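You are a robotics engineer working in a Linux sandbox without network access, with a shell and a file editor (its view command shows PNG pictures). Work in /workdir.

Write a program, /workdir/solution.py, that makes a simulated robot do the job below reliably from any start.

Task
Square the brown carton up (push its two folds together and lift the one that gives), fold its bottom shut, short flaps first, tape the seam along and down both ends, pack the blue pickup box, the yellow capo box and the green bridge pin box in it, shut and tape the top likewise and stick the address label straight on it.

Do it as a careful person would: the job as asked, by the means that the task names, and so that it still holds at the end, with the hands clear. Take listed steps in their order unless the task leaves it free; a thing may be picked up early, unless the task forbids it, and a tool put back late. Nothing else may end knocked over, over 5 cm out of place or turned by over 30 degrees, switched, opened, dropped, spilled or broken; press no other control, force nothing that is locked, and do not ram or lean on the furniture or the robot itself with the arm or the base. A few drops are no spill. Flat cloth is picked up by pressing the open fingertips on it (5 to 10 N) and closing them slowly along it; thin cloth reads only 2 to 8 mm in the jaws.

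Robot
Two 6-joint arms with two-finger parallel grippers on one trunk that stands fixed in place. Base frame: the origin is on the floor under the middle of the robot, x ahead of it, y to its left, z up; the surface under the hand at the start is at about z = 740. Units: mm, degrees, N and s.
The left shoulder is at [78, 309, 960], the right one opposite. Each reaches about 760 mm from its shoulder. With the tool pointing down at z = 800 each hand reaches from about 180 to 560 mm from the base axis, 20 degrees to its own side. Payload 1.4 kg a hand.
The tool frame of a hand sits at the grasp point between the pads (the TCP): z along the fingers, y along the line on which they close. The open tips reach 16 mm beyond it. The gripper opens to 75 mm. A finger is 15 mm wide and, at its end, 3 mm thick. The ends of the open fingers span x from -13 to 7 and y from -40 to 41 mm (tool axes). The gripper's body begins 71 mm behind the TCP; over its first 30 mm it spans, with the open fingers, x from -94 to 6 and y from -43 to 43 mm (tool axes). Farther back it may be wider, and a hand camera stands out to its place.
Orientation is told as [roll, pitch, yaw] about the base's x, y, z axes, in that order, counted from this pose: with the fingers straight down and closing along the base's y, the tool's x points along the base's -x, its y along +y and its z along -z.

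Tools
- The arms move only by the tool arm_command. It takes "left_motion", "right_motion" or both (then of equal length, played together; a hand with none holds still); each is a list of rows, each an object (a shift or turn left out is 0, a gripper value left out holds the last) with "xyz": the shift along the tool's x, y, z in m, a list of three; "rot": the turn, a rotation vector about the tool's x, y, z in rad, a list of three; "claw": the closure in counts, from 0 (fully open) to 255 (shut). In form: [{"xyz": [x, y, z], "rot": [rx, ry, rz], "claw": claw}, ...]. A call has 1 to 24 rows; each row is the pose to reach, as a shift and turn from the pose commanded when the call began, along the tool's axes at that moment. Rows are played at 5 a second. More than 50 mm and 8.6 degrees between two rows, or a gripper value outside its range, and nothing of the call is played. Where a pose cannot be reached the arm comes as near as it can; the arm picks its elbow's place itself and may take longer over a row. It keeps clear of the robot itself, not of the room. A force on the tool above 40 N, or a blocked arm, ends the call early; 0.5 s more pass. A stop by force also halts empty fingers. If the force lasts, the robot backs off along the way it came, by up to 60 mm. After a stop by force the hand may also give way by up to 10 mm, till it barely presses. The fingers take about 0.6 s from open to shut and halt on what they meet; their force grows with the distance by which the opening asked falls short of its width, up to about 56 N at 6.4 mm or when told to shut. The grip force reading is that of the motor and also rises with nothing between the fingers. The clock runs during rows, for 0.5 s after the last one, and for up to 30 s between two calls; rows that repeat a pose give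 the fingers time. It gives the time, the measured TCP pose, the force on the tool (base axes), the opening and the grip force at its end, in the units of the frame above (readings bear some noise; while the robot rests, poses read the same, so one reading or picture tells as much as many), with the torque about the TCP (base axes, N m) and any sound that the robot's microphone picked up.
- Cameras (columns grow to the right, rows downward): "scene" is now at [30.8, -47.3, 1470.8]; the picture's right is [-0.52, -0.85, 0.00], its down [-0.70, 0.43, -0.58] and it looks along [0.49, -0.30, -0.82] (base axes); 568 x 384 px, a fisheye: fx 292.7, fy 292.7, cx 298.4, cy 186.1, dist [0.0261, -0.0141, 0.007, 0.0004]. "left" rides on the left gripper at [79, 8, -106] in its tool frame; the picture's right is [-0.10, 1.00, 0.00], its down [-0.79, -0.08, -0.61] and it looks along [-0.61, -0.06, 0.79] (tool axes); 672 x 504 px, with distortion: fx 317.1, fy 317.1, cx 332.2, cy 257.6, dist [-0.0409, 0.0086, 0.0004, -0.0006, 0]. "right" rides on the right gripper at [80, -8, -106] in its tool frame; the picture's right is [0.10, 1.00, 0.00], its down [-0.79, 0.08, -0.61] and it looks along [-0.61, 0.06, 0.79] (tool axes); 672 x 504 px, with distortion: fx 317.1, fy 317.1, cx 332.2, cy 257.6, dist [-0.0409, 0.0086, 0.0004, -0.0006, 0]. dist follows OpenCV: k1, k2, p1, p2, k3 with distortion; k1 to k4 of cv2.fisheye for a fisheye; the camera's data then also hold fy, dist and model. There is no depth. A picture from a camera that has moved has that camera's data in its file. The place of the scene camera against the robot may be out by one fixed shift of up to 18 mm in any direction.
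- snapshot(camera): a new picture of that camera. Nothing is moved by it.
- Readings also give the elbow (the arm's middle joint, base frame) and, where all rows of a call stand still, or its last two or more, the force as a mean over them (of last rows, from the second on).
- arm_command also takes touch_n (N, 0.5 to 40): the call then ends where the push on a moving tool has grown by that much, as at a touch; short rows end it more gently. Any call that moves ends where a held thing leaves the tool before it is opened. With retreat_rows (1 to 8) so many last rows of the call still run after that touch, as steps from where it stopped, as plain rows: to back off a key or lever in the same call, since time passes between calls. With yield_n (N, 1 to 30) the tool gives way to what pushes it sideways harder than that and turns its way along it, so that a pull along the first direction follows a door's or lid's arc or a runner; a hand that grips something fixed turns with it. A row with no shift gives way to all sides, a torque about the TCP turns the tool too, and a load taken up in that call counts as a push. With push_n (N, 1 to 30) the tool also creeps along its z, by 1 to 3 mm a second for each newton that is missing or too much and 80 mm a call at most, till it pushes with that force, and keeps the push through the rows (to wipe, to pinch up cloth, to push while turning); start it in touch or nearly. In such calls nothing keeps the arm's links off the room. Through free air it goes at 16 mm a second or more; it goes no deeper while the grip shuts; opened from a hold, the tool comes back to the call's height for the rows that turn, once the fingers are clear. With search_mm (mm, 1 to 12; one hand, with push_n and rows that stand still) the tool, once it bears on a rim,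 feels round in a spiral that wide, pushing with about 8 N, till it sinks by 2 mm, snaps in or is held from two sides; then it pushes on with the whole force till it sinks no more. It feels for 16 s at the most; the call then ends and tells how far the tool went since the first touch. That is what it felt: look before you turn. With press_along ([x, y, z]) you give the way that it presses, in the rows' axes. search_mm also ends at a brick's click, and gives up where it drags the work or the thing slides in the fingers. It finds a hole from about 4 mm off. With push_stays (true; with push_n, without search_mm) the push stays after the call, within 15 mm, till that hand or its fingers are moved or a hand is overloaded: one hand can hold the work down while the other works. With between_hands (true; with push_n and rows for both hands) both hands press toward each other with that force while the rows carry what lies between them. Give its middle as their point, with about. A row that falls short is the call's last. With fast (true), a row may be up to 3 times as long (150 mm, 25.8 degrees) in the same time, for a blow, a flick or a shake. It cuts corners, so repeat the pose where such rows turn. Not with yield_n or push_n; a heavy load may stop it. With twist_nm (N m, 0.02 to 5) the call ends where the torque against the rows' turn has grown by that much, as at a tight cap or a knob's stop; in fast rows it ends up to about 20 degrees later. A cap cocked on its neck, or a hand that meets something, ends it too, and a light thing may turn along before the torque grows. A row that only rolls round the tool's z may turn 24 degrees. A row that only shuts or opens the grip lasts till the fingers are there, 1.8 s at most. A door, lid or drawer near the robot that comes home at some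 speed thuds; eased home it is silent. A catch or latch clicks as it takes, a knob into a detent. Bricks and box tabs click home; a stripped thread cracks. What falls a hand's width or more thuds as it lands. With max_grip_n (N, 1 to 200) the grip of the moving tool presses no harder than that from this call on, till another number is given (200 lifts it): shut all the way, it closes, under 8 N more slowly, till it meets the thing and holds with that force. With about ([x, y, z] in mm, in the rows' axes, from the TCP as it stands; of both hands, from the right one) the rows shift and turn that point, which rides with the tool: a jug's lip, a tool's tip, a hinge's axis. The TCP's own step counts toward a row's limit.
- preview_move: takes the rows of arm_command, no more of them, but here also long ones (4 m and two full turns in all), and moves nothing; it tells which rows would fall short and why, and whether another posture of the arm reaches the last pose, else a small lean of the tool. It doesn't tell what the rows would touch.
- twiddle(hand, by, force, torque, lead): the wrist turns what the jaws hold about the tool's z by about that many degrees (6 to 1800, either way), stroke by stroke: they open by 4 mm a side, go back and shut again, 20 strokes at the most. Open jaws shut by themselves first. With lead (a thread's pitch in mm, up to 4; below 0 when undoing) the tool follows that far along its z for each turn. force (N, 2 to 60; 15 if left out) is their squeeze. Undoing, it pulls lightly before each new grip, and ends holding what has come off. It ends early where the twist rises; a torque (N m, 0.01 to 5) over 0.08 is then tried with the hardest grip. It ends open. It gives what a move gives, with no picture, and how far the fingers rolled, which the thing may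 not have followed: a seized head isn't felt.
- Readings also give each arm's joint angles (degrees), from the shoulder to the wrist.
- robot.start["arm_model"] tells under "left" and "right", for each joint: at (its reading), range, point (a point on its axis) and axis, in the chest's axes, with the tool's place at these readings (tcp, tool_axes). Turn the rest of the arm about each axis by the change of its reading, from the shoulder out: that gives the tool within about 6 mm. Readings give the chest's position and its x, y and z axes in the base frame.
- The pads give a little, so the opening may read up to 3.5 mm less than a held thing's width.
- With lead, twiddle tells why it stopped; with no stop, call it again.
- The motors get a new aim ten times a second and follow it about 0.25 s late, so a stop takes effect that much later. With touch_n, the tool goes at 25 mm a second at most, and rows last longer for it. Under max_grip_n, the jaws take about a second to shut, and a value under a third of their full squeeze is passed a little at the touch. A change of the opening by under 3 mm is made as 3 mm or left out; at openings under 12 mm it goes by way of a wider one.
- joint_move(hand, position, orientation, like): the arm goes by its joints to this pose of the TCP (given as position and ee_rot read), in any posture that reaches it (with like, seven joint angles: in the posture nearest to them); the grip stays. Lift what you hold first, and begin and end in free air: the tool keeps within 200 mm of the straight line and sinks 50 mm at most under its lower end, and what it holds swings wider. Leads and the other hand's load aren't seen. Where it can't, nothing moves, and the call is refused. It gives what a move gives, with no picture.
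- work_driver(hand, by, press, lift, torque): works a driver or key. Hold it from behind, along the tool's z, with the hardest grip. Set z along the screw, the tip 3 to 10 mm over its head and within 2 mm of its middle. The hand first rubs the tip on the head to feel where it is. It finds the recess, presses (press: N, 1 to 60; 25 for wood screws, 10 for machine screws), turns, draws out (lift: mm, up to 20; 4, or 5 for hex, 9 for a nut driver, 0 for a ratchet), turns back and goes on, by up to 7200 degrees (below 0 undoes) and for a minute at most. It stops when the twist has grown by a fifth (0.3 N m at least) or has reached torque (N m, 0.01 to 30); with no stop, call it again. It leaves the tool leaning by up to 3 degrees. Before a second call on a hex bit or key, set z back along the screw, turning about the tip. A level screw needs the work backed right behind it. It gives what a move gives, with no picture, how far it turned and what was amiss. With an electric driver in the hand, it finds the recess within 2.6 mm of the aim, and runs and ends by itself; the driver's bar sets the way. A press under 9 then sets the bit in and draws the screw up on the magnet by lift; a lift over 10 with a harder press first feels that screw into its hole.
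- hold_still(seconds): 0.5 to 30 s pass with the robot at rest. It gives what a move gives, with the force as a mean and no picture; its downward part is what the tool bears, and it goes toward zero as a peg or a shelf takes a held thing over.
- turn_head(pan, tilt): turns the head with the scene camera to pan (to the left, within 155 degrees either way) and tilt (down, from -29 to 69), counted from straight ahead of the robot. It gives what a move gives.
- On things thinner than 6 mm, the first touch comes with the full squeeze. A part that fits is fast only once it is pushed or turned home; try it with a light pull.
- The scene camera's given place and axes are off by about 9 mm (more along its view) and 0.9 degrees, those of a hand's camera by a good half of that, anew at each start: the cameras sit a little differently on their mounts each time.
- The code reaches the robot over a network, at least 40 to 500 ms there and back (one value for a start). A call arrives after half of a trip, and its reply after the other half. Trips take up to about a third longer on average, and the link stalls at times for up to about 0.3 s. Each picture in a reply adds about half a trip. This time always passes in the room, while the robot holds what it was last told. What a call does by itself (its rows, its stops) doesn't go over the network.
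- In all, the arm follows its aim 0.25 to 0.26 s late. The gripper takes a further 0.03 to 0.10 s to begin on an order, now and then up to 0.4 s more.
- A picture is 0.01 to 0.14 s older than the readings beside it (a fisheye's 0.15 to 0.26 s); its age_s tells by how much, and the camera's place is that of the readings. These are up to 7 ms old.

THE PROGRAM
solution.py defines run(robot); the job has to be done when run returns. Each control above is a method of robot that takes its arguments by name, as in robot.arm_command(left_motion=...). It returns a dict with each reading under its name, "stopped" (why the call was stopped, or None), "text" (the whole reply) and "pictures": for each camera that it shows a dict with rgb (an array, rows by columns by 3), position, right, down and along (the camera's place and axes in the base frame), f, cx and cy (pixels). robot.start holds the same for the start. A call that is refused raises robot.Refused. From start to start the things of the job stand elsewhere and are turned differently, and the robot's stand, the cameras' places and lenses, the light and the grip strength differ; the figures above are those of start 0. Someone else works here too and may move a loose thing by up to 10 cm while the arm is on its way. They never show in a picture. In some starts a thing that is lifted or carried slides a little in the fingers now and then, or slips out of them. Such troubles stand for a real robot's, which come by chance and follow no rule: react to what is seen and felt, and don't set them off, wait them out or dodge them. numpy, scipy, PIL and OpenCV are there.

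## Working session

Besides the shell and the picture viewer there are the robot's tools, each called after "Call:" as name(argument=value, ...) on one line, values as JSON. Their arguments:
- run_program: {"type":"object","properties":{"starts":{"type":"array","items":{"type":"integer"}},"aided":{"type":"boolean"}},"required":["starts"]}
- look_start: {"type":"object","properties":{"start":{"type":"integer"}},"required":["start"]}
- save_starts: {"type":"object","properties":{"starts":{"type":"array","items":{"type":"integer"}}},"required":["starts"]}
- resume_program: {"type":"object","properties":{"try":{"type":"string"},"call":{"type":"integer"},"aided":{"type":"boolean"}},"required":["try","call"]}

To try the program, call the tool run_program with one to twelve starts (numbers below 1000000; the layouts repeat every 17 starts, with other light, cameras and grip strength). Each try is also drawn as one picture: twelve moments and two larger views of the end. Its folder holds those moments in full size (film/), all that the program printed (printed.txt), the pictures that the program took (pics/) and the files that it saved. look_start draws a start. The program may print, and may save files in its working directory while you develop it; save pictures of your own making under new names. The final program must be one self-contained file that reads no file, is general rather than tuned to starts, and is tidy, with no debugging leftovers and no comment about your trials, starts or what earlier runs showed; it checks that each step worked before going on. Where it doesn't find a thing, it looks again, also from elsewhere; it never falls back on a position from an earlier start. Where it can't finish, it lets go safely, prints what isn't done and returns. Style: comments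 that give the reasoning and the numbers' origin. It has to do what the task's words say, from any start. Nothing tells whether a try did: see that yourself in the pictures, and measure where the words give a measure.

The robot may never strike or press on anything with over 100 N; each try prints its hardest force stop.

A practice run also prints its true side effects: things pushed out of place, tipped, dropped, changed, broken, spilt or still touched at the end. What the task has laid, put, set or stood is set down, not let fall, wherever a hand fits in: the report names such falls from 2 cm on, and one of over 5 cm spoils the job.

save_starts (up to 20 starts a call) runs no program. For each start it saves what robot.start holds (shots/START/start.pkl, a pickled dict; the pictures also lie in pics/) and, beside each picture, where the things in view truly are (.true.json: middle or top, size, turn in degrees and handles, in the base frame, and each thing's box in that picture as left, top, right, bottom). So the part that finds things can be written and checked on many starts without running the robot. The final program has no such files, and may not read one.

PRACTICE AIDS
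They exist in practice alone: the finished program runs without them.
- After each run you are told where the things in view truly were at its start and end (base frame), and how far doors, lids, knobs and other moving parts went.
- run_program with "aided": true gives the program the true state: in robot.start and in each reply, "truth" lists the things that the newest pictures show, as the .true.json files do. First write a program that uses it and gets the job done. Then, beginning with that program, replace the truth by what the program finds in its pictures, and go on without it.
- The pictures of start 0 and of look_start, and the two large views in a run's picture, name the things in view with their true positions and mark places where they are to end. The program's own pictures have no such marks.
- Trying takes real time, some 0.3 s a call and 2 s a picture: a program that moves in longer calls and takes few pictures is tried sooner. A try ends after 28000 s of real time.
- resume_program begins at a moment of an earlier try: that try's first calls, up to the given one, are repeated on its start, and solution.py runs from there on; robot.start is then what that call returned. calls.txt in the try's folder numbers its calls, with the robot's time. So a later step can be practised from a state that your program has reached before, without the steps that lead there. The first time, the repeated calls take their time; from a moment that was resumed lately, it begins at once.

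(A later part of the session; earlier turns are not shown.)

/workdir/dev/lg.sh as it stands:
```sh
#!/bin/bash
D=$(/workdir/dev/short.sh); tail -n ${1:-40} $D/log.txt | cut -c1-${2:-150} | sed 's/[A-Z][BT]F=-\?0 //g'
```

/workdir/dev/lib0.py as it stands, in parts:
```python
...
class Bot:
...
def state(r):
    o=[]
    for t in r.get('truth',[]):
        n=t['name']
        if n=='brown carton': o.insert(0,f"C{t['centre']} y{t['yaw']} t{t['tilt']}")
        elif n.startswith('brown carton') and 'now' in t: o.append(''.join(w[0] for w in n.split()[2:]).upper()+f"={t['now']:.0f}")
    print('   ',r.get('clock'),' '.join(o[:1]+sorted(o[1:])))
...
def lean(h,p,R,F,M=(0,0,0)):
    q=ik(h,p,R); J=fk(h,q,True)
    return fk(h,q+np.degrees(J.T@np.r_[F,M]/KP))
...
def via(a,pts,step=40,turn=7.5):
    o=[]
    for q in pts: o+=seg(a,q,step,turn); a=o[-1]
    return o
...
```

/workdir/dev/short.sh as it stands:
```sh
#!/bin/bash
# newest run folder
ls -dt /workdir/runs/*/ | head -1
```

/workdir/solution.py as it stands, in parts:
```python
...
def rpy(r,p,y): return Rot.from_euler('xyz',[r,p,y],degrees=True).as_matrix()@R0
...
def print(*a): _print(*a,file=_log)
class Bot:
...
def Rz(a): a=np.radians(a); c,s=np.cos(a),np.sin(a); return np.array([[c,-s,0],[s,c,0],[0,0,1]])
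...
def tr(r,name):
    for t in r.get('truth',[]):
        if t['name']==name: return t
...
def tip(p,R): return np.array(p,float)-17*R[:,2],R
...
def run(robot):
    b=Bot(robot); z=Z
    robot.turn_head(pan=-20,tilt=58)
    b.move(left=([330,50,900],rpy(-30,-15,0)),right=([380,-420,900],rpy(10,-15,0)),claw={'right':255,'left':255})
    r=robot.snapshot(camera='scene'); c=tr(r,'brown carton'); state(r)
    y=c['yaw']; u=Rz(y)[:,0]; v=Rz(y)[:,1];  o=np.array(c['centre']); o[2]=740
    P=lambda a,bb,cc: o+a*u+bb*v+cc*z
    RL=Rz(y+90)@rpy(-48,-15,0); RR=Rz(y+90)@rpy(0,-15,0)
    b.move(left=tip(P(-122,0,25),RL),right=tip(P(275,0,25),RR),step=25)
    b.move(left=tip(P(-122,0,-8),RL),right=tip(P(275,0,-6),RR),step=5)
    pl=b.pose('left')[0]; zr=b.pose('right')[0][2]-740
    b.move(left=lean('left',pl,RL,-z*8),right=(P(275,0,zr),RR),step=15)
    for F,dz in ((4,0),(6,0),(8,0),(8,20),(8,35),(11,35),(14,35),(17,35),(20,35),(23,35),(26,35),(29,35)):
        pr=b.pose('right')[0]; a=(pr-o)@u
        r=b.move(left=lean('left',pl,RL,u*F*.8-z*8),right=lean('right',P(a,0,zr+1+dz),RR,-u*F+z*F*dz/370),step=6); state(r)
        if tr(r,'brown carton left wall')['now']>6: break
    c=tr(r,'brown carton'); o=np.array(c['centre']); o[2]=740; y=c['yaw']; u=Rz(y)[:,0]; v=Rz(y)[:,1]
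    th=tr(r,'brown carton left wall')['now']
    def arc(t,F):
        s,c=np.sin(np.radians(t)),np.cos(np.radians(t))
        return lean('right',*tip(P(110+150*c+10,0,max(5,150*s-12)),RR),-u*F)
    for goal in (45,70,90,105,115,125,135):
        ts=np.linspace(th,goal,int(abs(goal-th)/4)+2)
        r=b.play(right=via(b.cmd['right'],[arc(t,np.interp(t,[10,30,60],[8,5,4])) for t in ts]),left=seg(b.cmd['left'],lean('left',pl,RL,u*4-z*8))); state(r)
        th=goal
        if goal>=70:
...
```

```bash
cd /workdir; echo 017; grep  -v '^r cmd' runs/017_start11/log.txt | cut -c1-95 | sed 's/[A-Z][BT]F=-\?0 //g' | head -24; echo 016; grep  '^l cmd\|RESULT' runs/016_start11/log.txt | cut -c1-95 | sed -n '2,13p;19,25p;30,37p'
```

```text
017
l cmd [330.  50. 900.] got [327.2  53.9 899.9] [-29.2, -14.7, -0.2] F [-1.3, 0.9, 0.2] w 0.0 dq
    None C[386.0, -157.0, 742.0] y-86.0 t0 BW=178 LW=2
l cmd [373.7 -22.9 776. ] got [372.7 -17.6 777.9] [-47.2, -15.3, 3.9] F [-1.7, 0.9, 0.3] w 0.0 
l cmd [373.7 -22.9 743. ] got [374.4 -20.4 758.2] [-49.2, -14.8, 3.8] F [-3.0, 7.5, 8.0] w 0.0 
l cmd [352.7   3.9 721.8] got [374.  -19.3 757.1] [-48.4, -14.8, 3.8] F [1.1, 0.0, 8.3] w 0.0 d
l cmd [356.2  -7.4 730.3] got [374.  -19.8 757.7] [-48.5, -14.8, 3.8] F [1.2, 2.5, 8.1] w 0.0 d
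    11.8 C[386.0, -151.0, 742.0] y-87.0 t0 BW=178 LW=2
l cmd [357.8 -13.1 734.7] got [373.9 -20.2 757.8] [-48.4, -14.8, 3.9] F [-0.8, 4.0, 9.2] w 0.0 
    13.5 C[385.0, -137.0, 742.0] y-86.0 t0 BW=178 LW=2
l cmd [359.2 -18.6 739.2] got [373.9 -20.7 758.3] [-48.5, -14.8, 3.9] F [-0.8, 5.8, 8.7] w 0.0 
    15.2 C[386.0, -136.0, 742.0] y-86.0 t0 BW=178 LW=2
l cmd [359.2 -18.6 739.2] got [373.9 -20.6 758.2] [-48.5, -14.8, 3.9] F [-1.2, 6.5, 9.1] w 0.0 
    16.7 C[386.0, -136.0, 746.0] y-87.0 t2 BW=178 LW=2
l cmd [359.2 -18.6 739.2] got [374.  -20.5 758.2] [-48.5, -14.8, 3.9] F [0.1, 7.9, 8.5] w 0.0 d
    18.0 C[386.0, -136.0, 750.0] y-87.0 t5 BW=178 LW=2
l cmd [361.  -26.9 746.2] got [374.1 -21.1 758.8] [-48.6, -14.7, 4.1] F [-0.1, 8.4, 9.0] w 0.0 
    19.4 C[386.0, -136.0, 751.0] y-86.0 t5 BW=178 LW=2
l cmd [362.5 -35.1 753.3] got [374.4 -21.  758.9] [-48.6, -14.6, 4.1] F [-1.0, 11.5, 9.3] w 0.0
    20.9 C[386.0, -136.0, 752.0] y-86.0 t5 BW=178 LW=2
l cmd [363.7 -43.1 760.6] got [375.1 -21.5 759.6] [-48.6, -14.7, 4.2] F [-0.6, 13.9, 9.4] w 0.0
    22.2 C[387.0, -135.0, 752.0] y-86.0 t5 BW=178 LW=2
l cmd [364.5 -51.  768.1] got [375.3 -21.8 759.8] [-48.6, -14.8, 4.2] F [-1.2, 18.2, 9.7] w 0.0
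    23.6 C[387.0, -135.0, 752.0] y-86.0 t6 BW=178 LW=2
l cmd [365.  -58.8 775.7] got [375.9 -21.8 760. ] [-48.5, -15.0, 4.3] F [-1.7, 20.3, 9.6] w 0.0
016
l cmd [376.6 -22.3 780. ] got [375.2 -16.8 783.5] [-36.4, -15.2, 4.2] F [-1.5, 0.8, -0.1] w 0.0
l cmd [376.6 -22.3 740. ] got [376.4 -18.9 759.2] [-37.5, -14.5, 4.2] F [-4.2, 10.4, 12.5] w 0.
l cmd [353.2   7.7 725.6] got [376.  -17.4 758.4] [-37.1, -14.4, 4.1] F [0.8, 1.5, 9.9] w 0.0 d
l cmd [358.   -6.9 734.8] got [375.9 -18.1 759.1] [-37.3, -14.5, 4.1] F [0.0, 3.4, 8.9] w 0.0 d
l cmd [360.1 -14.2 739.7] got [375.6 -18.6 759.5] [-37.4, -14.5, 4.0] F [-1.0, 5.1, 9.1] w 0.0 
l cmd [362.  -21.3 744.7] got [375.7 -19.4 759.8] [-37.5, -14.5, 4.0] F [0.6, 5.8, 8.7] w 0.0 d
l cmd [362.  -21.3 744.7] got [375.7 -19.3 759.8] [-37.4, -14.5, 4.0] F [-1.3, 6.7, 9.9] w 0.0 
l cmd [362.  -21.3 744.7] got [375.7 -19.3 759.8] [-37.4, -14.5, 4.0] F [-0.1, 7.5, 8.8] w 0.0 
l cmd [364.5 -31.9 752.6] got [375.8 -19.8 760.2] [-37.5, -14.5, 4.0] F [-1.0, 10.5, 10.6] w 0.
l cmd [366.6 -42.4 760.8] got [376.9 -19.4 760.5] [-37.5, -14.7, 4.2] F [-1.7, 13.4, 9.5] w 0.0
l cmd [368.3 -52.6 769.4] got [378.9 -18.2 760.9] [-37.3, -14.9, 4.6] F [0.5, 14.0, 10.1] w 0.0
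RESULT -37 0 17 35 15.8
l cmd [358.1  25.5 722.8] got [378.    3.9 756.7] [-47.9, -14.3, 2.8] F [2.0, -0.1, 7.3] w 0.0 
l cmd [361.   14.5 730.6] got [377.8   2.9 756.8] [-47.9, -14.4, 2.8] F [1.0, 4.5, 9.5] w 0.0 d
l cmd [362.3   9.1 734.6] got [377.8   2.6 757.1] [-48.0, -14.4, 2.8] F [0.2, 4.7, 9.7] w 0.0 d
l cmd [363.5   3.7 738.8] got [377.6   2.3 757.5] [-48.0, -14.5, 2.8] F [-0.3, 6.2, 7.8] w 0.0 
l cmd [363.5   3.7 738.8] got [377.6   2.4 757.5] [-48.0, -14.5, 2.8] F [-1.8, 6.4, 8.7] w 0.0 
RESULT -47 0 8 20 7.2
l cmd [366.3  16.8 735. ] got [378.4   3.6 757.5] [-47.9, -14.5, 3.0] F [1.9, -0.1, 5.2] w 0.0 
l cmd [358.   45.1 730.7] got [379.5  22.5 758.2] [-30.7, -14.1, 1.9] F [1.2, 0.9, 8.9] w 0.0 d
l cmd [362.5  29.9 738.6] got [379.2  21.4 758.8] [-30.7, -14.1, 2.0] F [-0.5, 4.7, 10.5] w 0.0
l cmd [364.5  22.4 742.8] got [378.9  20.7 759.5] [-30.9, -14.1, 2.0] F [0.4, 5.6, 8.8] w 0.0 d
l cmd [366.3  14.9 747.2] got [378.9  20.2 759.8] [-30.9, -14.3, 2.0] F [1.2, 6.5, 8.8] w 0.0 d
l cmd [366.3  14.9 747.2] got [378.9  20.4 759.7] [-30.8, -14.3, 2.0] F [0.6, 7.5, 11.6] w 0.0 
l cmd [366.3  14.9 747.2] got [378.9  20.4 759.7] [-30.8, -14.3, 2.0] F [0.7, 6.2, 9.7] w 0.0 d
RESULT -30 0 8 35 7.8
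l cmd [366.6  36.2 740.6] got [379.6  22.4 759.1] [-30.3, -14.4, 2.1] F [0.1, 0.9, 5.0] w 0.0 d
```

View /workdir/runs/017_start11/film/03_27s.png

```text
The path /workdir/runs/017_start11/film/03_27s.png does not exist. Please provide a valid path.
```

```bash
cd /workdir; python3 - <<'E'
s=open('solution.py').read()
s=s.replace("RL=Rz(y+90)@rpy(-48,-15,0)","RL=Rz(y+90+15)@rpy(-38,-15,0)")
s=s.replace("(8,20),(8,35),(11,35),(14,35),(17,35),(20,35),(23,35),(26,35),(29,35)","(8,15),(8,25),(11,25),(14,25),(17,25),(20,25),(23,25),(26,25),(29,25)")
s=s.replace("    c=tr(r,'brown carton'); o=np.array(c['centre']); o[2]=740; y=c['yaw']; u=Rz(y)[:,0]; v=Rz(y)[:,1]\n","    print('RESULT',F,dz,tr(r,'brown carton left wall')['now'])\n    if not os.getcwd().endswith('start11') or tr(r,'brown carton left wall')['now']<6: return\n    c=tr(r,'brown carton'); o=np.array(c['centre']); o[2]=740; y=c['yaw']; u=Rz(y)[:,0]; v=Rz(y)[:,1]\n")
s=s.replace("    def arc(t,F):","    RL=Rz(y+90+15)@rpy(-55,-15,0); pl=tip(pl+17*(Rz(y+90+15)@rpy(-38,-15,0))[:,2],RL)[0]\n    def arc(t,F):")
open('solution.py','w').write(s)
E
tail -32 solution.py | head -5
```

```text
    robot.turn_head(pan=-20,tilt=58)
    b.move(left=([330,50,900],rpy(-30,-15,0)),right=([380,-420,900],rpy(10,-15,0)),claw={'right':255,'left':255})
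    r=robot.snapshot(camera='scene'); c=tr(r,'brown carton'); state(r)
    y=c['yaw']; u=Rz(y)[:,0]; v=Rz(y)[:,1];  o=np.array(c['centre']); o[2]=740
    P=lambda a,bb,cc: o+a*u+bb*v+cc*z
```

Call:
run_program(starts=[11,28,45], aided=true)

```text
start 11: the program ran to its end; ended at 95 s after 42 calls; force stops 0; side effects: order carton right is still touched; picture: runs/018_start11/film.png
truly, at the start (base frame, mm): brown carton middle [386.0, -157.0, 742.0], turned -86.0 degrees; blue pickup box middle [261.0, 81.0, 758.0], turned 111.0 degrees; brown carton inside top [342.0, -160.0, 818.0], turned -86.0 degrees; yellow capo box middle [411.0, 72.0, 754.0], turned 136.0 degrees; green bridge pin box middle [453.0, 190.0, 753.0], turned 128.0 degrees; address label middle [584.0, 97.0, 815.0], turned -85.0 degrees; knurled brass nut middle [256.0, 400.0, 756.0], turned -90.0 degrees; chrome dome knob middle [310.0, 410.0, 749.0], turned -90.0 degrees; knurled brass nut middle [256.0, 350.0, 756.0], turned -90.0 degrees; new potentiometer middle [363.0, 417.0, 758.0], turned -90.0 degrees; chrome dome knob middle [310.0, 350.0, 749.0], turned -90.0 degrees; nut rail middle [256.0, 350.0, 747.0], turned -90.0 degrees; brown carton left bottom flap middle [299.0, -128.0, 748.0], turned to 0.0 degrees (shut 90.0, open 0.0); brown carton front bottom flap middle [298.0, -163.0, 742.0], turned to 0.0 degrees (shut 90.0, open 0.0); new potentiometer middle [363.0, 349.0, 758.0], turned -90.0 degrees; knurled brass nut middle [256.0, 300.0, 756.0], turned -90.0 degrees
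truly, at the end (base frame, mm): brown carton middle [388.0, -152.0, 742.0], turned -87.0 degrees; blue pickup box middle [261.0, 81.0, 758.0], turned 111.0 degrees; yellow capo box middle [411.0, 72.0, 754.0], turned 136.0 degrees; green bridge pin box middle [453.0, 190.0, 753.0], turned 128.0 degrees; address label middle [584.0, 97.0, 815.0], turned -85.0 degrees; brown carton right wall middle [394.0, -263.0, 819.0], turned to 90.5 degrees (shut 90.0, open 0.0); brown carton left wall middle [382.0, -39.0, 819.0], turned to 90.5 degrees (shut 90.0, open 0.0); brown carton right bottom flap middle [310.0, -267.0, 819.0], turned to -0.0 degrees (shut 90.0, open 0.0); brown carton left bottom flap middle [297.0, -44.0, 819.0], turned to 0.0 degrees (shut 90.0, open 0.0); brown carton right top flap middle [479.0, -258.0, 819.0], turned to -0.0 degrees (shut 90.0, open 0.0); brown carton left top flap middle [467.0, -35.0, 819.0], turned to 0.0 degrees (shut 90.0, open 0.0); brown carton back wall middle [388.0, -150.0, 895.0], turned to 89.5 degrees (shut 90.0, open 0.0); brown carton back bottom flap middle [299.0, -155.0, 895.0], turned to 0.0 degrees (shut 90.0, open 0.0); brown carton back top flap middle [477.0, -145.0, 895.0], turned to 0.0 degrees (shut 90.0, open 0.0); brown carton front bottom flap middle [300.0, -157.0, 742.0], turned to 0.5 degrees (shut 90.0, open 0.0); brown carton front top flap middle [477.0, -147.0, 742.0], turned to 0.2 degrees (shut 90.0, open 0.0)
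truly, parts that move: brown carton left bottom flap turns from 90 (shut) to 0 (open) degrees: 0 at the start, 0 to 0 on the way, 0 at the end; brown carton front bottom flap turns from 90 (shut) to 0 (open) degrees: 0 at the start, 0 to 0.5 on the way, 0.5 at the end; brown carton back wall turns from 90 (shut) to 0 (open) degrees: 178 at the start, 45 to 178 on the way, 89.5 at the end; brown carton back bottom flap turns from 90 (shut) to 0 (open) degrees: 0 at the start, 0 to 0 on the way, 0 at the end; brown carton back top flap turns from 90 (shut) to 0 (open) degrees: 0 at the start, 0 to 0 on the way, 0 at the end; brown carton left wall turns from 90 (shut) to 0 (open) degrees: 2 at the start, 2 to 135 on the way, 90.5 at the end; brown carton left top flap turns from 90 (shut) to 0 (open) degrees: 0 at the start, 0 to 0 on the way, 0 at the end; brown carton front top flap turns from 90 (shut) to 0 (open) degrees: 0 at the start, 0 to 0.2 on the way, 0.2 at the end

start 28: the program ran to its end; ended at 23 s after 16 calls; force stops 0; side effects: order carton is still touched; order carton back is still touched; picture: runs/018_start28/film.png
truly, at the start (base frame, mm): brown carton middle [386.0, -157.0, 742.0], turned -86.0 degrees; blue pickup box middle [261.0, 81.0, 758.0], turned 111.0 degrees; brown carton inside top [342.0, -160.0, 818.0], turned -86.0 degrees; yellow capo box middle [411.0, 72.0, 754.0], turned 136.0 degrees; green bridge pin box middle [452.0, 190.0, 753.0], turned 128.0 degrees; address label middle [584.0, 97.0, 815.0], turned -85.0 degrees; brown carton left bottom flap middle [299.0, -128.0, 748.0], turned to 0.0 degrees (shut 90.0, open 0.0); brown carton front bottom flap middle [298.0, -163.0, 742.0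], turned to 0.0 degrees (shut 90.0, open 0.0); brown carton left wall middle [384.0, -122.0, 748.0], turned to 2.0 degrees (shut 90.0, open 0.0); new potentiometer middle [363.0, 281.0, 758.0], turned -90.0 degrees; chrome dome knob middle [310.0, 290.0, 749.0], turned -90.0 degrees; knurled brass nut middle [256.0, 300.0, 756.0], turned -90.0 degrees; cream coil cover middle [422.0, 280.0, 749.0], turned -90.0 degrees; brown carton left top flap middle [469.0, -117.0, 748.0], turned to 0.0 degrees (shut 90.0, open 0.0); brown carton back bottom flap middle [307.0, -312.0, 751.0], turned to 0.0 degrees (shut 90.0, open 0.0); brown carton front top flap middle [475.0, -151.0, 742.0], turned to 0.0 degrees (shut 90.0, open 0.0)
truly, at the end (base frame, mm): brown carton middle [388.0, -138.0, 742.0], turned -86.0 degrees; blue pickup box middle [261.0, 81.0, 758.0], turned 111.0 degrees; brown carton inside top [344.0, -141.0, 819.0], turned -86.0 degrees; yellow capo box middle [411.0, 72.0, 754.0], turned 136.0 degrees; green bridge pin box middle [452.0, 190.0, 753.0], turned 128.0 degrees; address label middle [584.0, 97.0, 815.0], turned -85.0 degrees; brown carton right wall middle [403.0, -321.0, 758.0], turned to 12.8 degrees (shut 90.0, open 0.0); brown carton left wall middle [385.0, -101.0, 762.0], turned to 12.8 degrees (shut 90.0, open 0.0); brown carton back wall middle [400.0, -284.0, 779.0], turned to 167.2 degrees (shut 90.0, open 0.0); brown carton left bottom flap middle [301.0, -107.0, 762.0], turned to 0.0 degrees (shut 90.0, open 0.0); brown carton right bottom flap middle [318.0, -327.0, 758.0], turned to -0.0 degrees (shut 90.0, open 0.0); brown carton left top flap middle [470.0, -94.0, 762.0], turned to 0.0 degrees (shut 90.0, open 0.0); red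 tape gun middle [420.0, -524.0, 769.0], turned 2.0 degrees; brown carton back bottom flap middle [311.0, -290.0, 779.0], turned to 0.0 degrees (shut 90.0, open 0.0); brown carton back top flap middle [488.0, -277.0, 779.0], turned to 0.0 degrees (shut 90.0, open 0.0); brown carton front bottom flap middle [300.0, -145.0, 742.0], turned to 0.1 degrees (shut 90.0, open 0.0)
truly, parts that move: brown carton left bottom flap turns from 90 (shut) to 0 (open) degrees: 0 at the start, 0 to 0 on the way, 0 at the end; brown carton front bottom flap turns from 90 (shut) to 0 (open) degrees: 0 at the start, 0 to 0.1 on the way, 0.1 at the end; brown carton left wall turns from 90 (shut) to 0 (open) degrees: 2 at the start, 2 to 12.8 on the way, 12.8 at the end; brown carton left top flap turns from 90 (shut) to 0 (open) degrees: 0 at the start, 0 to 0 on the way, 0 at the end; brown carton back bottom flap turns from 90 (shut) to 0 (open) degrees: 0 at the start, 0 to 0 on the way, 0 at the end; brown carton front top flap turns from 90 (shut) to 0 (open) degrees: 0 at the start, 0 to 0 on the way, 0 at the end; brown carton back wall turns from 90 (shut) to 0 (open) degrees: 178 at the start, 167.2 to 178 on the way, 167.2 at the end; brown carton back top flap turns from 90 (shut) to 0 (open) degrees: 0 at the start, 0 to 0 on the way, 0 at the end

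start 45: the program ran to its end; ended at 23 s after 16 calls; force stops 0; side effects: order carton is still touched; order carton back is still touched; picture: runs/018_start45/film.png
truly, at the start (base frame, mm): brown carton middle [386.0, -157.0, 742.0], turned -86.0 degrees; blue pickup box middle [261.0, 81.0, 758.0], turned 111.0 degrees; brown carton inside top [342.0, -160.0, 818.0], turned -86.0 degrees; yellow capo box middle [411.0, 72.0, 754.0], turned 136.0 degrees; green bridge pin box middle [453.0, 190.0, 753.0], turned 128.0 degrees; address label middle [584.0, 97.0, 815.0], turned -85.0 degrees; brown carton left wall middle [384.0, -122.0, 748.0], turned to 2.0 degrees (shut 90.0, open 0.0); brown carton left bottom flap middle [299.0, -128.0, 748.0], turned to 0.0 degrees (shut 90.0, open 0.0); brown carton front bottom flap middle [298.0, -163.0, 742.0], turned to 0.0 degrees (shut 90.0, open 0.0); brown carton back wall middle [396.0, -307.0, 751.0], turned to 178.0 degrees (shut 90.0, open 0.0); brown carton left top flap middle [469.0, -117.0, 748.0], turned to 0.0 degrees (shut 90.0, open 0.0); brown carton front top flap middle [475.0, -152.0, 742.0], turned to 0.0 degrees (shut 90.0, open 0.0); brown carton back bottom flap middle [307.0, -313.0, 751.0], turned to 0.0 degrees (shut 90.0, open 0.0); chrome dome knob middle [310.0, 290.0, 749.0], turned -90.0 degrees; new potentiometer middle [363.0, 281.0, 758.0], turned -90.0 degrees; knurled brass nut middle [256.0, 300.0, 756.0], turned -90.0 degrees
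truly, at the end (base frame, mm): brown carton middle [388.0, -135.0, 742.0], turned -85.0 degrees; blue pickup box middle [261.0, 81.0, 758.0], turned 111.0 degrees; brown carton inside top [344.0, -139.0, 818.0], turned -85.0 degrees; yellow capo box middle [411.0, 72.0, 754.0], turned 136.0 degrees; green bridge pin box middle [453.0, 190.0, 753.0], turned 128.0 degrees; address label middle [584.0, 97.0, 815.0], turned -85.0 degrees; brown carton right wall middle [403.0, -318.0, 759.0], turned to 13.4 degrees (shut 90.0, open 0.0); brown carton left wall middle [385.0, -98.0, 763.0], turned to 13.4 degrees (shut 90.0, open 0.0); brown carton left bottom flap middle [301.0, -104.0, 763.0], turned to 0.0 degrees (shut 90.0, open 0.0); brown carton back wall middle [400.0, -281.0, 780.0], turned to 166.6 degrees (shut 90.0, open 0.0); brown carton right bottom flap middle [318.0, -325.0, 759.0], turned to -0.0 degrees (shut 90.0, open 0.0); brown carton left top flap middle [470.0, -91.0, 763.0], turned to 0.0 degrees (shut 90.0, open 0.0); red tape gun middle [420.0, -524.0, 769.0], turned 2.0 degrees; brown carton back bottom flap middle [311.0, -288.0, 780.0], turned to 0.0 degrees (shut 90.0, open 0.0); brown carton back top flap middle [488.0, -274.0, 780.0], turned to 0.0 degrees (shut 90.0, open 0.0); brown carton front bottom flap middle [300.0, -142.0, 742.0], turned to 0.0 degrees (shut 90.0, open 0.0)
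truly, parts that move: brown carton left wall turns from 90 (shut) to 0 (open) degrees: 2 at the start, 2 to 13.4 on the way, 13.4 at the end; brown carton left bottom flap turns from 90 (shut) to 0 (open) degrees: 0 at the start, 0 to 0 on the way, 0 at the end; brown carton front bottom flap turns from 90 (shut) to 0 (open) degrees: 0 at the start, 0 to 0 on the way, 0 at the end; brown carton back wall turns from 90 (shut) to 0 (open) degrees: 178 at the start, 166.6 to 178 on the way, 166.6 at the end; brown carton left top flap turns from 90 (shut) to 0 (open) degrees: 0 at the start, 0 to 0 on the way, 0 at the end; brown carton front top flap turns from 90 (shut) to 0 (open) degrees: 0 at the start, 0 to 0 on the way, 0 at the end; brown carton back bottom flap turns from 90 (shut) to 0 (open) degrees: 0 at the start, 0 to 0 on the way, 0 at the end; brown carton back top flap turns from 90 (shut) to 0 (open) degrees: 0 at the start, 0 to 0 on the way, 0 at the end
```

```bash
cd /workdir; grep RESULT runs/0{18,19,20}*/log.txt; grep -v '^l cmd' runs/018*/log.txt | cut -c1-120 | sed 's/[A-Z][BT]F=-\?0 //g' | tail -45
```

```text
runs/018_start11/log.txt:RESULT 23 25 12.4
runs/018_start28/log.txt:RESULT 23 25 12.8
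runs/018_start45/log.txt:RESULT 23 25 13.2
runs/018_start28/log.txt:r cmd [ 392.1 -386.2  755.2] got [ 398.9 -403.8  758.3] [3.7, -14.0, 3.7] F [0.1, -4.1, 2.8] w 
runs/018_start28/log.txt:    12.8 C[386.0, -140.0, 742.0] y-87.0 t0 BW=178 LW=2
runs/018_start28/log.txt:r cmd [ 387.5 -363.9  755.1] got [ 398.2 -401.   758.3] [1.7, -14.1, 3.7] F [-0.4, -7.7, 1.7] w
runs/018_start28/log.txt:    14.3 C[386.0, -139.0, 742.0] y-87.0 t0 BW=178 LW=2
runs/018_start28/log.txt:r cmd [ 388.7 -361.6  770.8] got [ 400.3 -400.1  769. ] [0.8, -14.6, 4.1] F [1.2, -8.4, -0.1] w
runs/018_start28/log.txt:    15.6 C[387.0, -139.0, 745.0] y-86.0 t2 BW=178 LW=2
runs/018_start28/log.txt:r cmd [ 389.5 -361.1  781.3] got [ 399.4 -399.8  779. ] [0.8, -14.6, 4.1] F [0.2, -7.8, -1.3] w
runs/018_start28/log.txt:    16.7 C[387.0, -139.0, 748.0] y-87.0 t3 BW=178 LW=2
runs/018_start28/log.txt:r cmd [ 383.8 -346.5  781.5] got [ 400.2 -398.5  781.3] [0.9, -14.6, 4.2] F [1.9, -10.5, -0.8] 
runs/018_start28/log.txt:    18.0 C[387.0, -139.0, 748.0] y-86.0 t3 BW=178 LW=2
runs/018_start28/log.txt:r cmd [ 377.9 -331.5  782.4] got [ 400.9 -397.   781.4] [1.0, -14.7, 4.2] F [2.4, -14.5, 0.0] w
runs/018_start28/log.txt:    19.4 C[387.0, -139.0, 749.0] y-86.0 t4 BW=178 LW=2
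runs/018_start28/log.txt:r cmd [ 371.8 -316.6  784. ] got [ 402.6 -395.5  784.4] [1.0, -15.1, 4.4] F [0.8, -15.8, 1.2] w
runs/018_start28/log.txt:    20.7 C[388.0, -138.0, 750.0] y-86.0 t4 BW=178 LW=2
runs/018_start28/log.txt:r cmd [ 365.6 -302.1  786.3] got [ 403.4 -394.2  784.9] [1.0, -15.3, 4.5] F [1.8, -19.4, 1.4] w
runs/018_start28/log.txt:    22.0 C[388.0, -138.0, 750.0] y-86.0 t4 BW=178 LW=2
runs/018_start28/log.txt:r cmd [ 359.4 -288.1  789.2] got [ 404.3 -390.9  786.3] [1.4, -15.7, 4.4] F [3.0, -22.8, 3.0] w
runs/018_start28/log.txt:    23.3 C[388.0, -138.0, 742.0] y-86.0 t0 BW=167 LW=13
runs/018_start28/log.txt:RESULT 23 25 12.8
runs/018_start45/log.txt:r cmd [ 380. -420.  900.] got [ 374.8 -418.7  899.3] [9.9, -14.1, -0.3] F [-0.2, 1.5, 0.0] w 0.
runs/018_start45/log.txt:    None C[386.0, -157.0, 742.0] y-86.0 t0 BW=178 LW=2
runs/018_start45/log.txt:r cmd [ 400.8 -431.6  781.4] got [ 403.2 -431.9  787.3] [0.2, -15.7, 3.9] F [-0.2, -0.1, 0.5] w
runs/018_start45/log.txt:r cmd [ 400.8 -431.6  750.4] got [ 404.8 -432.4  758.1] [0.2, -15.8, 4.0] F [0.4, 1.1, 3.2] w 0
runs/018_start45/log.txt:r cmd [ 405.2 -431.3  758.1] got [ 406.3 -431.9  760.1] [0.2, -15.6, 4.1] F [-0.6, 0.5, -0.2] w
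runs/018_start45/log.txt:r cmd [ 397.  -410.9  755.9] got [ 401.6 -418.5  760. ] [3.2, -14.5, 3.9] F [1.4, -1.4, 0.5] w 
runs/018_start45/log.txt:    10.9 C[387.0, -154.0, 742.0] y-87.0 t0 BW=178 LW=2
runs/018_start45/log.txt:r cmd [ 392.1 -387.6  755.2] got [ 400.1 -404.1  758.2] [3.9, -13.8, 3.7] F [0.9, -3.2, 2.3] w 
runs/018_start45/log.txt:    12.4 C[386.0, -140.0, 742.0] y-87.0 t0 BW=178 LW=2
runs/018_start45/log.txt:r cmd [ 387.6 -364.2  755. ] got [ 399.8 -398.5  758.6] [2.5, -14.3, 3.7] F [1.6, -7.7, 0.9] w 
runs/018_start45/log.txt:    13.9 C[386.0, -136.0, 742.0] y-87.0 t0 BW=178 LW=2
runs/018_start45/log.txt:r cmd [ 388.7 -359.4  770.9] got [ 402.5 -396.9  769.3] [1.1, -14.7, 4.2] F [1.2, -8.8, -0.2] w
runs/018_start45/log.txt:    15.2 C[387.0, -136.0, 745.0] y-86.0 t2 BW=178 LW=2
runs/018_start45/log.txt:r cmd [ 389.5 -358.3  781.4] got [ 402.7 -396.2  779. ] [0.8, -15.0, 4.4] F [0.4, -7.4, -0.3] w
runs/018_start45/log.txt:    16.4 C[387.0, -136.0, 748.0] y-86.0 t3 BW=178 LW=2
runs/018_start45/log.txt:r cmd [ 383.8 -343.5  781.7] got [ 403.8 -394.5  781.9] [0.9, -15.2, 4.3] F [1.2, -12.9, 0.3] w
runs/018_start45/log.txt:    17.7 C[387.0, -136.0, 749.0] y-86.0 t4 BW=178 LW=2
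runs/018_start45/log.txt:r cmd [ 378.  -328.2  782.6] got [ 404.1 -393.1  784.8] [1.0, -15.6, 4.2] F [1.0, -13.5, -0.7] 
runs/018_start45/log.txt:    19.0 C[388.0, -136.0, 749.0] y-86.0 t4 BW=178 LW=2
runs/018_start45/log.txt:r cmd [ 372.1 -313.4  784.2] got [ 404.  -392.3  784.6] [1.0, -15.6, 4.3] F [0.9, -17.3, 1.2] w
runs/018_start45/log.txt:    20.4 C[388.0, -135.0, 749.0] y-86.0 t4 BW=178 LW=2
runs/018_start45/log.txt:r cmd [ 365.9 -299.5  786.4] got [ 405.4 -390.8  786.4] [1.1, -15.9, 4.3] F [1.6, -19.8, 1.3] w
runs/018_start45/log.txt:    21.7 C[388.0, -135.0, 750.0] y-86.0 t4 BW=178 LW=2
runs/018_start45/log.txt:r cmd [ 359.7 -285.4  789.3] got [ 405.8 -387.6  787.4] [1.4, -15.9, 4.3] F [1.3, -20.9, 1.8] w
runs/018_start45/log.txt:    23.0 C[388.0, -135.0, 742.0] y-85.0 t0 BW=167 LW=13
runs/018_start45/log.txt:RESULT 23 25 13.2
grep: runs/019*/log.txt: No such file or directory
grep: runs/020*/log.txt: No such file or directory
```

```bash
cd /workdir; grep -v '^l cmd' runs/018_start11/log.txt | sed 's/[A-Z][BT]F=-\?[01] //g; s/^r cmd.*got//' | cut -c1-90 | tail -39; grep '^l cmd' runs/018_start11/log.txt | tail -7 | cut -c1-100
```

```text
 [ 405.3 -381.1  851.4] [-4.1, -16.2, 4.6] F [2.6, -8.9, 0.3] w 0.0
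    27.6 C[386.0, -134.0, 763.0] y-86.0 t11 BW=170 LW=10
 [ 401.2 -317.3  887.2] [-2.9, -16.0, 4.5] F [0.9, -4.9, 2.4] w 0.0
    29.9 C[388.0, -134.0, 742.0] y-86.0 t0 BW=119 LW=61
 [ 404.1 -395.7  801.9] [-0.7, -15.4, 4.0] F [-0.1, 0.6, 0.6] w 0.0
back
    33.4 C[390.0, -135.0, 742.0] y-88.0 t0 BW=159 LW=21 RBF=-0
    37.1 C[390.0, -135.0, 742.0] y-88.0 t0 BW=159 LW=21 RBF=-0
 [ 395.5 -248.9  897. ] [2.1, -16.5, 3.9] F [0.1, -2.1, 1.7] w 0.0
    41.6 C[388.0, -135.0, 743.0] y-87.0 t1 BW=90 LW=90 RBF=-0
 [ 401.  -370.9  844.1] [-0.6, -15.4, 3.9] F [0.8, 0.5, 0.9] w 0.0
back
    45.1 C[388.0, -135.0, 742.0] y-88.0 t0 BW=143 LW=37 RBF=-0
    48.9 C[388.0, -135.0, 742.0] y-88.0 t0 BW=143 LW=37 RBF=-0
 [ 386.8 -207.1  893.4] [2.9, -15.5, 4.1] F [-0.8, -2.2, 1.3] w 0.0
    53.2 C[386.0, -135.0, 745.0] y-88.0 t1 BW=73 LW=107 RBF=-0
 [ 397.8 -342.9  871.7] [-0.6, -15.3, 3.9] F [0.8, 0.9, 0.9] w 0.0
back
    56.7 C[387.0, -135.0, 742.0] y-88.0 t0 BW=128 LW=52 RBF=-0
    60.4 C[387.0, -135.0, 742.0] y-88.0 t0 BW=128 LW=52 RBF=-0
 [ 388.  -189.3  884.1] [1.8, -15.5, 3.9] F [-0.7, -3.2, 0.2] w 0.0
    64.7 C[386.0, -135.0, 744.0] y-88.0 t1 BW=65 LW=115 RBF=-0
 [ 396.9 -320.2  885.6] [-0.3, -15.2, 3.7] F [0.1, 0.0, 0.8] w 0.0
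back
    68.1 C[387.0, -135.0, 742.0] y-88.0 t0 BW=117 LW=63 RW=63
    71.9 C[387.0, -135.0, 742.0] y-88.0 t0 BW=117 LW=63 RW=63
 [ 386.4 -174.7  871.4] [-0.7, -15.4, 4.5] F [-1.5, -3.9, 0.3] w 0.0
    76.0 C[387.0, -150.0, 748.0] y-87.0 t3 BW=50 LW=130 RW=130
 [ 394.1 -295.7  890. ] [-0.3, -14.7, 3.8] F [0.1, -0.2, -0.6] w 0.0
back
    79.5 C[387.0, -147.0, 742.0] y-87.0 t0 BW=102 LW=78 RW=78
    83.2 C[387.0, -147.0, 742.0] y-87.0 t0 BW=102 LW=78 RW=78
 [ 383.4 -168.8  864.8] [-3.6, -15.5, 4.8] F [-0.1, -8.1, 7.2] w 0.0
    87.3 C[388.0, -153.0, 750.0] y-87.0 t4 BW=45 LW=135 RW=135
 [ 395.2 -267.9  891.9] [-0.4, -14.9, 3.8] F [1.3, 0.2, 0.4] w 0.0
back
    90.8 C[388.0, -152.0, 742.0] y-87.0 t0 BW=89 LW=91 RW=91
    94.6 C[388.0, -152.0, 742.0] y-87.0 t0 BW=90 LW=90 RW=90
    None C[388.0, -152.0, 742.0] y-87.0 t0 BW=90 LW=90 RBF=-0
l cmd [344.9  -8.2 725.4] got [370.6 -19.6 758.5] [-54.1, -15.8, 19.4] F [-0.1, 6.9, 10.4] w 0.0
l cmd [344.9  -8.2 725.4] got [372.7 -17.3 758.6] [-54.1, -15.8, 19.8] F [0.6, 6.5, 8.5] w 0.0
l cmd [344.9  -8.2 725.4] got [372.7 -17.3 758.6] [-54.2, -15.7, 20.0] F [1.5, 5.2, 9.7] w 0.0
l cmd [344.9  -8.2 725.4] got [372.7 -17.3 758.6] [-54.3, -15.7, 20.1] F [0.5, 5.5, 9.4] w 0.0
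l cmd [344.9  -8.2 725.4] got [372.7 -17.2 758.6] [-54.3, -15.6, 20.2] F [0.9, 6.8, 9.3] w 0.0
l cmd [344.9  -8.2 725.4] got [372.7 -17.2 758.6] [-54.4, -15.2, 20.5] F [0.2, 6.4, 7.9] w 0.0
l cmd [344.9  -8.2 725.4] got [372.7 -17.1 758.5] [-54.5, -14.0, 21.5] F [1.2, 6.1, 6.8] w 0.0
```

View /workdir/runs/018_start11/film.png

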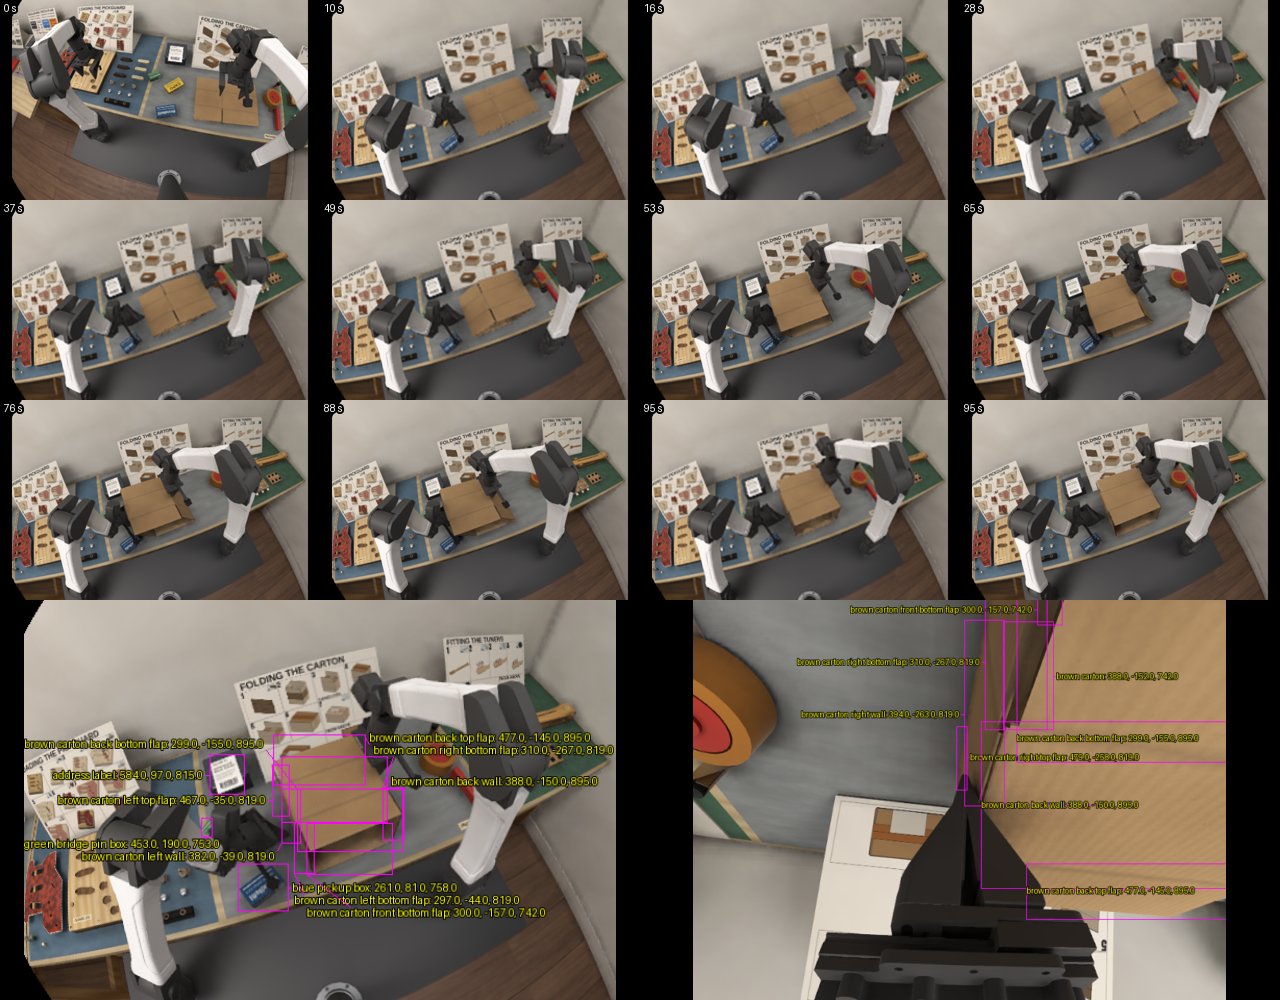

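```bash
cd /workdir; tail -5 runs/018_start11/calls.txt | cut -c1-150; cat dev/lib0.py > solution.py; cat >> solution.py <<'E'
def run(robot):
    b=Bot(robot); z=Z
    r=robot.snapshot(camera='scene'); c=tr(r,'brown carton'); state(r)
    y=c['yaw']; u=Rz(y)[:,0]; v=Rz(y)[:,1];  o=np.array(c['centre']); o[2]=740
    P=lambda a,bb,cc: o+a*u+bb*v+cc*z
    RR=Rz(y+90)@rpy(0,-15,0)
    def arc(t,F):
        s,c=np.sin(np.radians(t)),np.cos(np.radians(t))
        return lean('right',*tip(P(110+150*c+10,0,max(5,150*s-12)),RR),-u*F)
    r=b.play(right=via(b.cmd['right'],[arc(t,0) for t in np.linspace(85,10,20)])); print('back'); state(r)
    r=robot.hold_still(seconds=10); state(r)
    for hold in (2,20):
        r=b.play(right=via(b.cmd['right'],[arc(t,3) for t in np.linspace(10,125,22)])); state(r)
        r=robot.hold_still(seconds=hold); state(r)
        r=b.play(right=via(b.cmd['right'],[arc(t,0) for t in np.linspace(125,10,22)])); print('back'); state(r)
        r=robot.hold_still(seconds=5); state(r)
    r=robot.snapshot(camera='scene'); state(r)
E
```

```text
38 87.3 s arm_command
39 87.6 s snapshot
40 90.8 s arm_command
41 94.6 s hold_still
42 94.8 s snapshot
```

Call:
resume_program(try="018_start11", call=41, aided=true)

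```text
start 11: the program ran to its end; ended at 166 s after 12 calls; force stops 0; side effects: order pickup is still touched; picture: runs/019_start11/film.png
truly, at the start (base frame, mm): brown carton middle [386.0, -157.0, 742.0], turned -86.0 degrees; blue pickup box middle [261.0, 81.0, 758.0], turned 111.0 degrees; brown carton inside top [342.0, -160.0, 818.0], turned -86.0 degrees; yellow capo box middle [411.0, 72.0, 754.0], turned 136.0 degrees; green bridge pin box middle [453.0, 190.0, 753.0], turned 128.0 degrees; address label middle [584.0, 97.0, 815.0], turned -85.0 degrees; knurled brass nut middle [256.0, 400.0, 756.0], turned -90.0 degrees; chrome dome knob middle [310.0, 410.0, 749.0], turned -90.0 degrees; knurled brass nut middle [256.0, 350.0, 756.0], turned -90.0 degrees; new potentiometer middle [363.0, 417.0, 758.0], turned -90.0 degrees; chrome dome knob middle [310.0, 350.0, 749.0], turned -90.0 degrees; nut rail middle [256.0, 350.0, 747.0], turned -90.0 degrees; brown carton left bottom flap middle [299.0, -128.0, 748.0], turned to 0.0 degrees (shut 90.0, open 0.0); brown carton front bottom flap middle [298.0, -163.0, 742.0], turned to 0.0 degrees (shut 90.0, open 0.0); new potentiometer middle [363.0, 349.0, 758.0], turned -90.0 degrees; knurled brass nut middle [256.0, 300.0, 756.0], turned -90.0 degrees
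truly, at the end (base frame, mm): brown carton middle [396.0, -141.0, 742.0], turned -85.0 degrees; blue pickup box middle [261.0, 81.0, 758.0], turned 111.0 degrees; yellow capo box middle [411.0, 72.0, 754.0], turned 136.0 degrees; green bridge pin box middle [453.0, 190.0, 753.0], turned 128.0 degrees; address label middle [584.0, 97.0, 815.0], turned -85.0 degrees; brown carton left wall middle [387.0, -37.0, 818.0], turned to 83.9 degrees (shut 90.0, open 0.0); brown carton left bottom flap middle [302.0, -45.0, 818.0], turned to -0.0 degrees (shut 90.0, open 0.0); red tape gun middle [420.0, -524.0, 769.0], turned 2.0 degrees; brown carton left top flap middle [471.0, -30.0, 818.0], turned to 0.0 degrees (shut 90.0, open 0.0); brown carton front bottom flap middle [307.0, -148.0, 742.0], turned to 0.5 degrees (shut 90.0, open 0.0); brown carton right wall middle [406.0, -260.0, 818.0], turned to 83.9 degrees (shut 90.0, open 0.0); brown carton front top flap middle [484.0, -133.0, 742.0], turned to 0.4 degrees (shut 90.0, open 0.0); brown carton right bottom flap middle [321.0, -267.0, 818.0], turned to -0.0 degrees (shut 90.0, open 0.0); brown carton right top flap middle [491.0, -253.0, 818.0], turned to -0.0 degrees (shut 90.0, open 0.0); brown carton back wall middle [397.0, -156.0, 895.0], turned to 96.1 degrees (shut 90.0, open 0.0); brown carton back bottom flap middle [308.0, -164.0, 895.0], turned to 0.0 degrees (shut 90.0, open 0.0)
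truly, parts that move: brown carton left bottom flap turns from 90 (shut) to 0 (open) degrees: 0 at the start, 0 to 0 on the way, -0 at the end; brown carton front bottom flap turns from 90 (shut) to 0 (open) degrees: 0 at the start, 0 to 0.5 on the way, 0.5 at the end; brown carton back wall turns from 90 (shut) to 0 (open) degrees: 178 at the start, 45 to 178 on the way, 96.1 at the end; brown carton back bottom flap turns from 90 (shut) to 0 (open) degrees: 0 at the start, 0 to 0 on the way, 0 at the end; brown carton back top flap turns from 90 (shut) to 0 (open) degrees: 0 at the start, 0 to 0 on the way, 0 at the end; brown carton left wall turns from 90 (shut) to 0 (open) degrees: 2 at the start, 2 to 135 on the way, 83.9 at the end; brown carton left top flap turns from 90 (shut) to 0 (open) degrees: 0 at the start, 0 to 0 on the way, 0 at the end; brown carton front top flap turns from 90 (shut) to 0 (open) degrees: 0 at the start, 0 to 0.5 on the way, 0.4 at the end
```

```bash
cd /workdir; cat > dev/lg.sh <<'E'
#!/bin/bash
D=${3:-$(/workdir/dev/short.sh)}; sed 's/[A-Z][BT]F=-\?[01] //g; s/^\([lr]\) cmd.*got/\1/; s/ dq .*//' $D/log.txt | tail -n ${1:-40} | cut -c1-${2:-130}
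E
dev/lg.sh 30
```

```text
    None C[388.0, -152.0, 742.0] y-87.0 t0 BW=90 LW=90 RBF=-0
r [ 398.  -419.7  776.3] [-0.3, -15.2, 3.3] F [1.5, -0.1, -0.1] w 0.0
back
    99.6 C[388.0, -152.0, 742.0] y-87.0 t0 BW=96 LW=84 RBF=-0
    110.4 C[388.0, -152.0, 742.0] y-87.0 t0 BW=96 LW=84 RBF=-0
r [ 381.8 -186.7  874.4] [1.3, -15.2, 3.5] F [-0.8, -3.6, 0.5] w 0.0
    115.5 C[391.0, -141.0, 744.0] y-86.0 t1 BW=59 LW=121 RBF=-0
    118.2 C[391.0, -141.0, 744.0] y-86.0 t1 BW=59 LW=121 RBF=-0
r [ 397.4 -420.3  778.9] [-0.2, -15.4, 3.2] F [-1.1, 0.9, 1.3] w 0.0
back
    123.4 C[391.0, -141.0, 742.0] y-86.0 t0 BW=96 LW=84 RBF=-0
    129.2 C[391.0, -141.0, 742.0] y-86.0 t0 BW=96 LW=84 RBF=-0
r [ 383.9 -185.2  874.7] [1.7, -15.6, 3.4] F [-0.8, -2.6, 0.5] w 0.0
    134.4 C[396.0, -141.0, 744.0] y-85.0 t1 BW=58 LW=122 RBF=-0
    155.1 C[396.0, -142.0, 745.0] y-85.0 t1 BW=58 LW=122 RBF=-0
r [ 398.3 -419.6  777.1] [-0.3, -15.4, 3.3] F [-0.2, 0.2, 0.8] w 0.0
back
    160.2 C[396.0, -141.0, 742.0] y-85.0 t0 BW=96 LW=84 RBF=-0
    165.9 C[396.0, -141.0, 742.0] y-85.0 t0 BW=96 LW=84 RBF=-0
    None C[396.0, -141.0, 742.0] y-85.0 t0 BW=96 LW=84 RBF=-0
```

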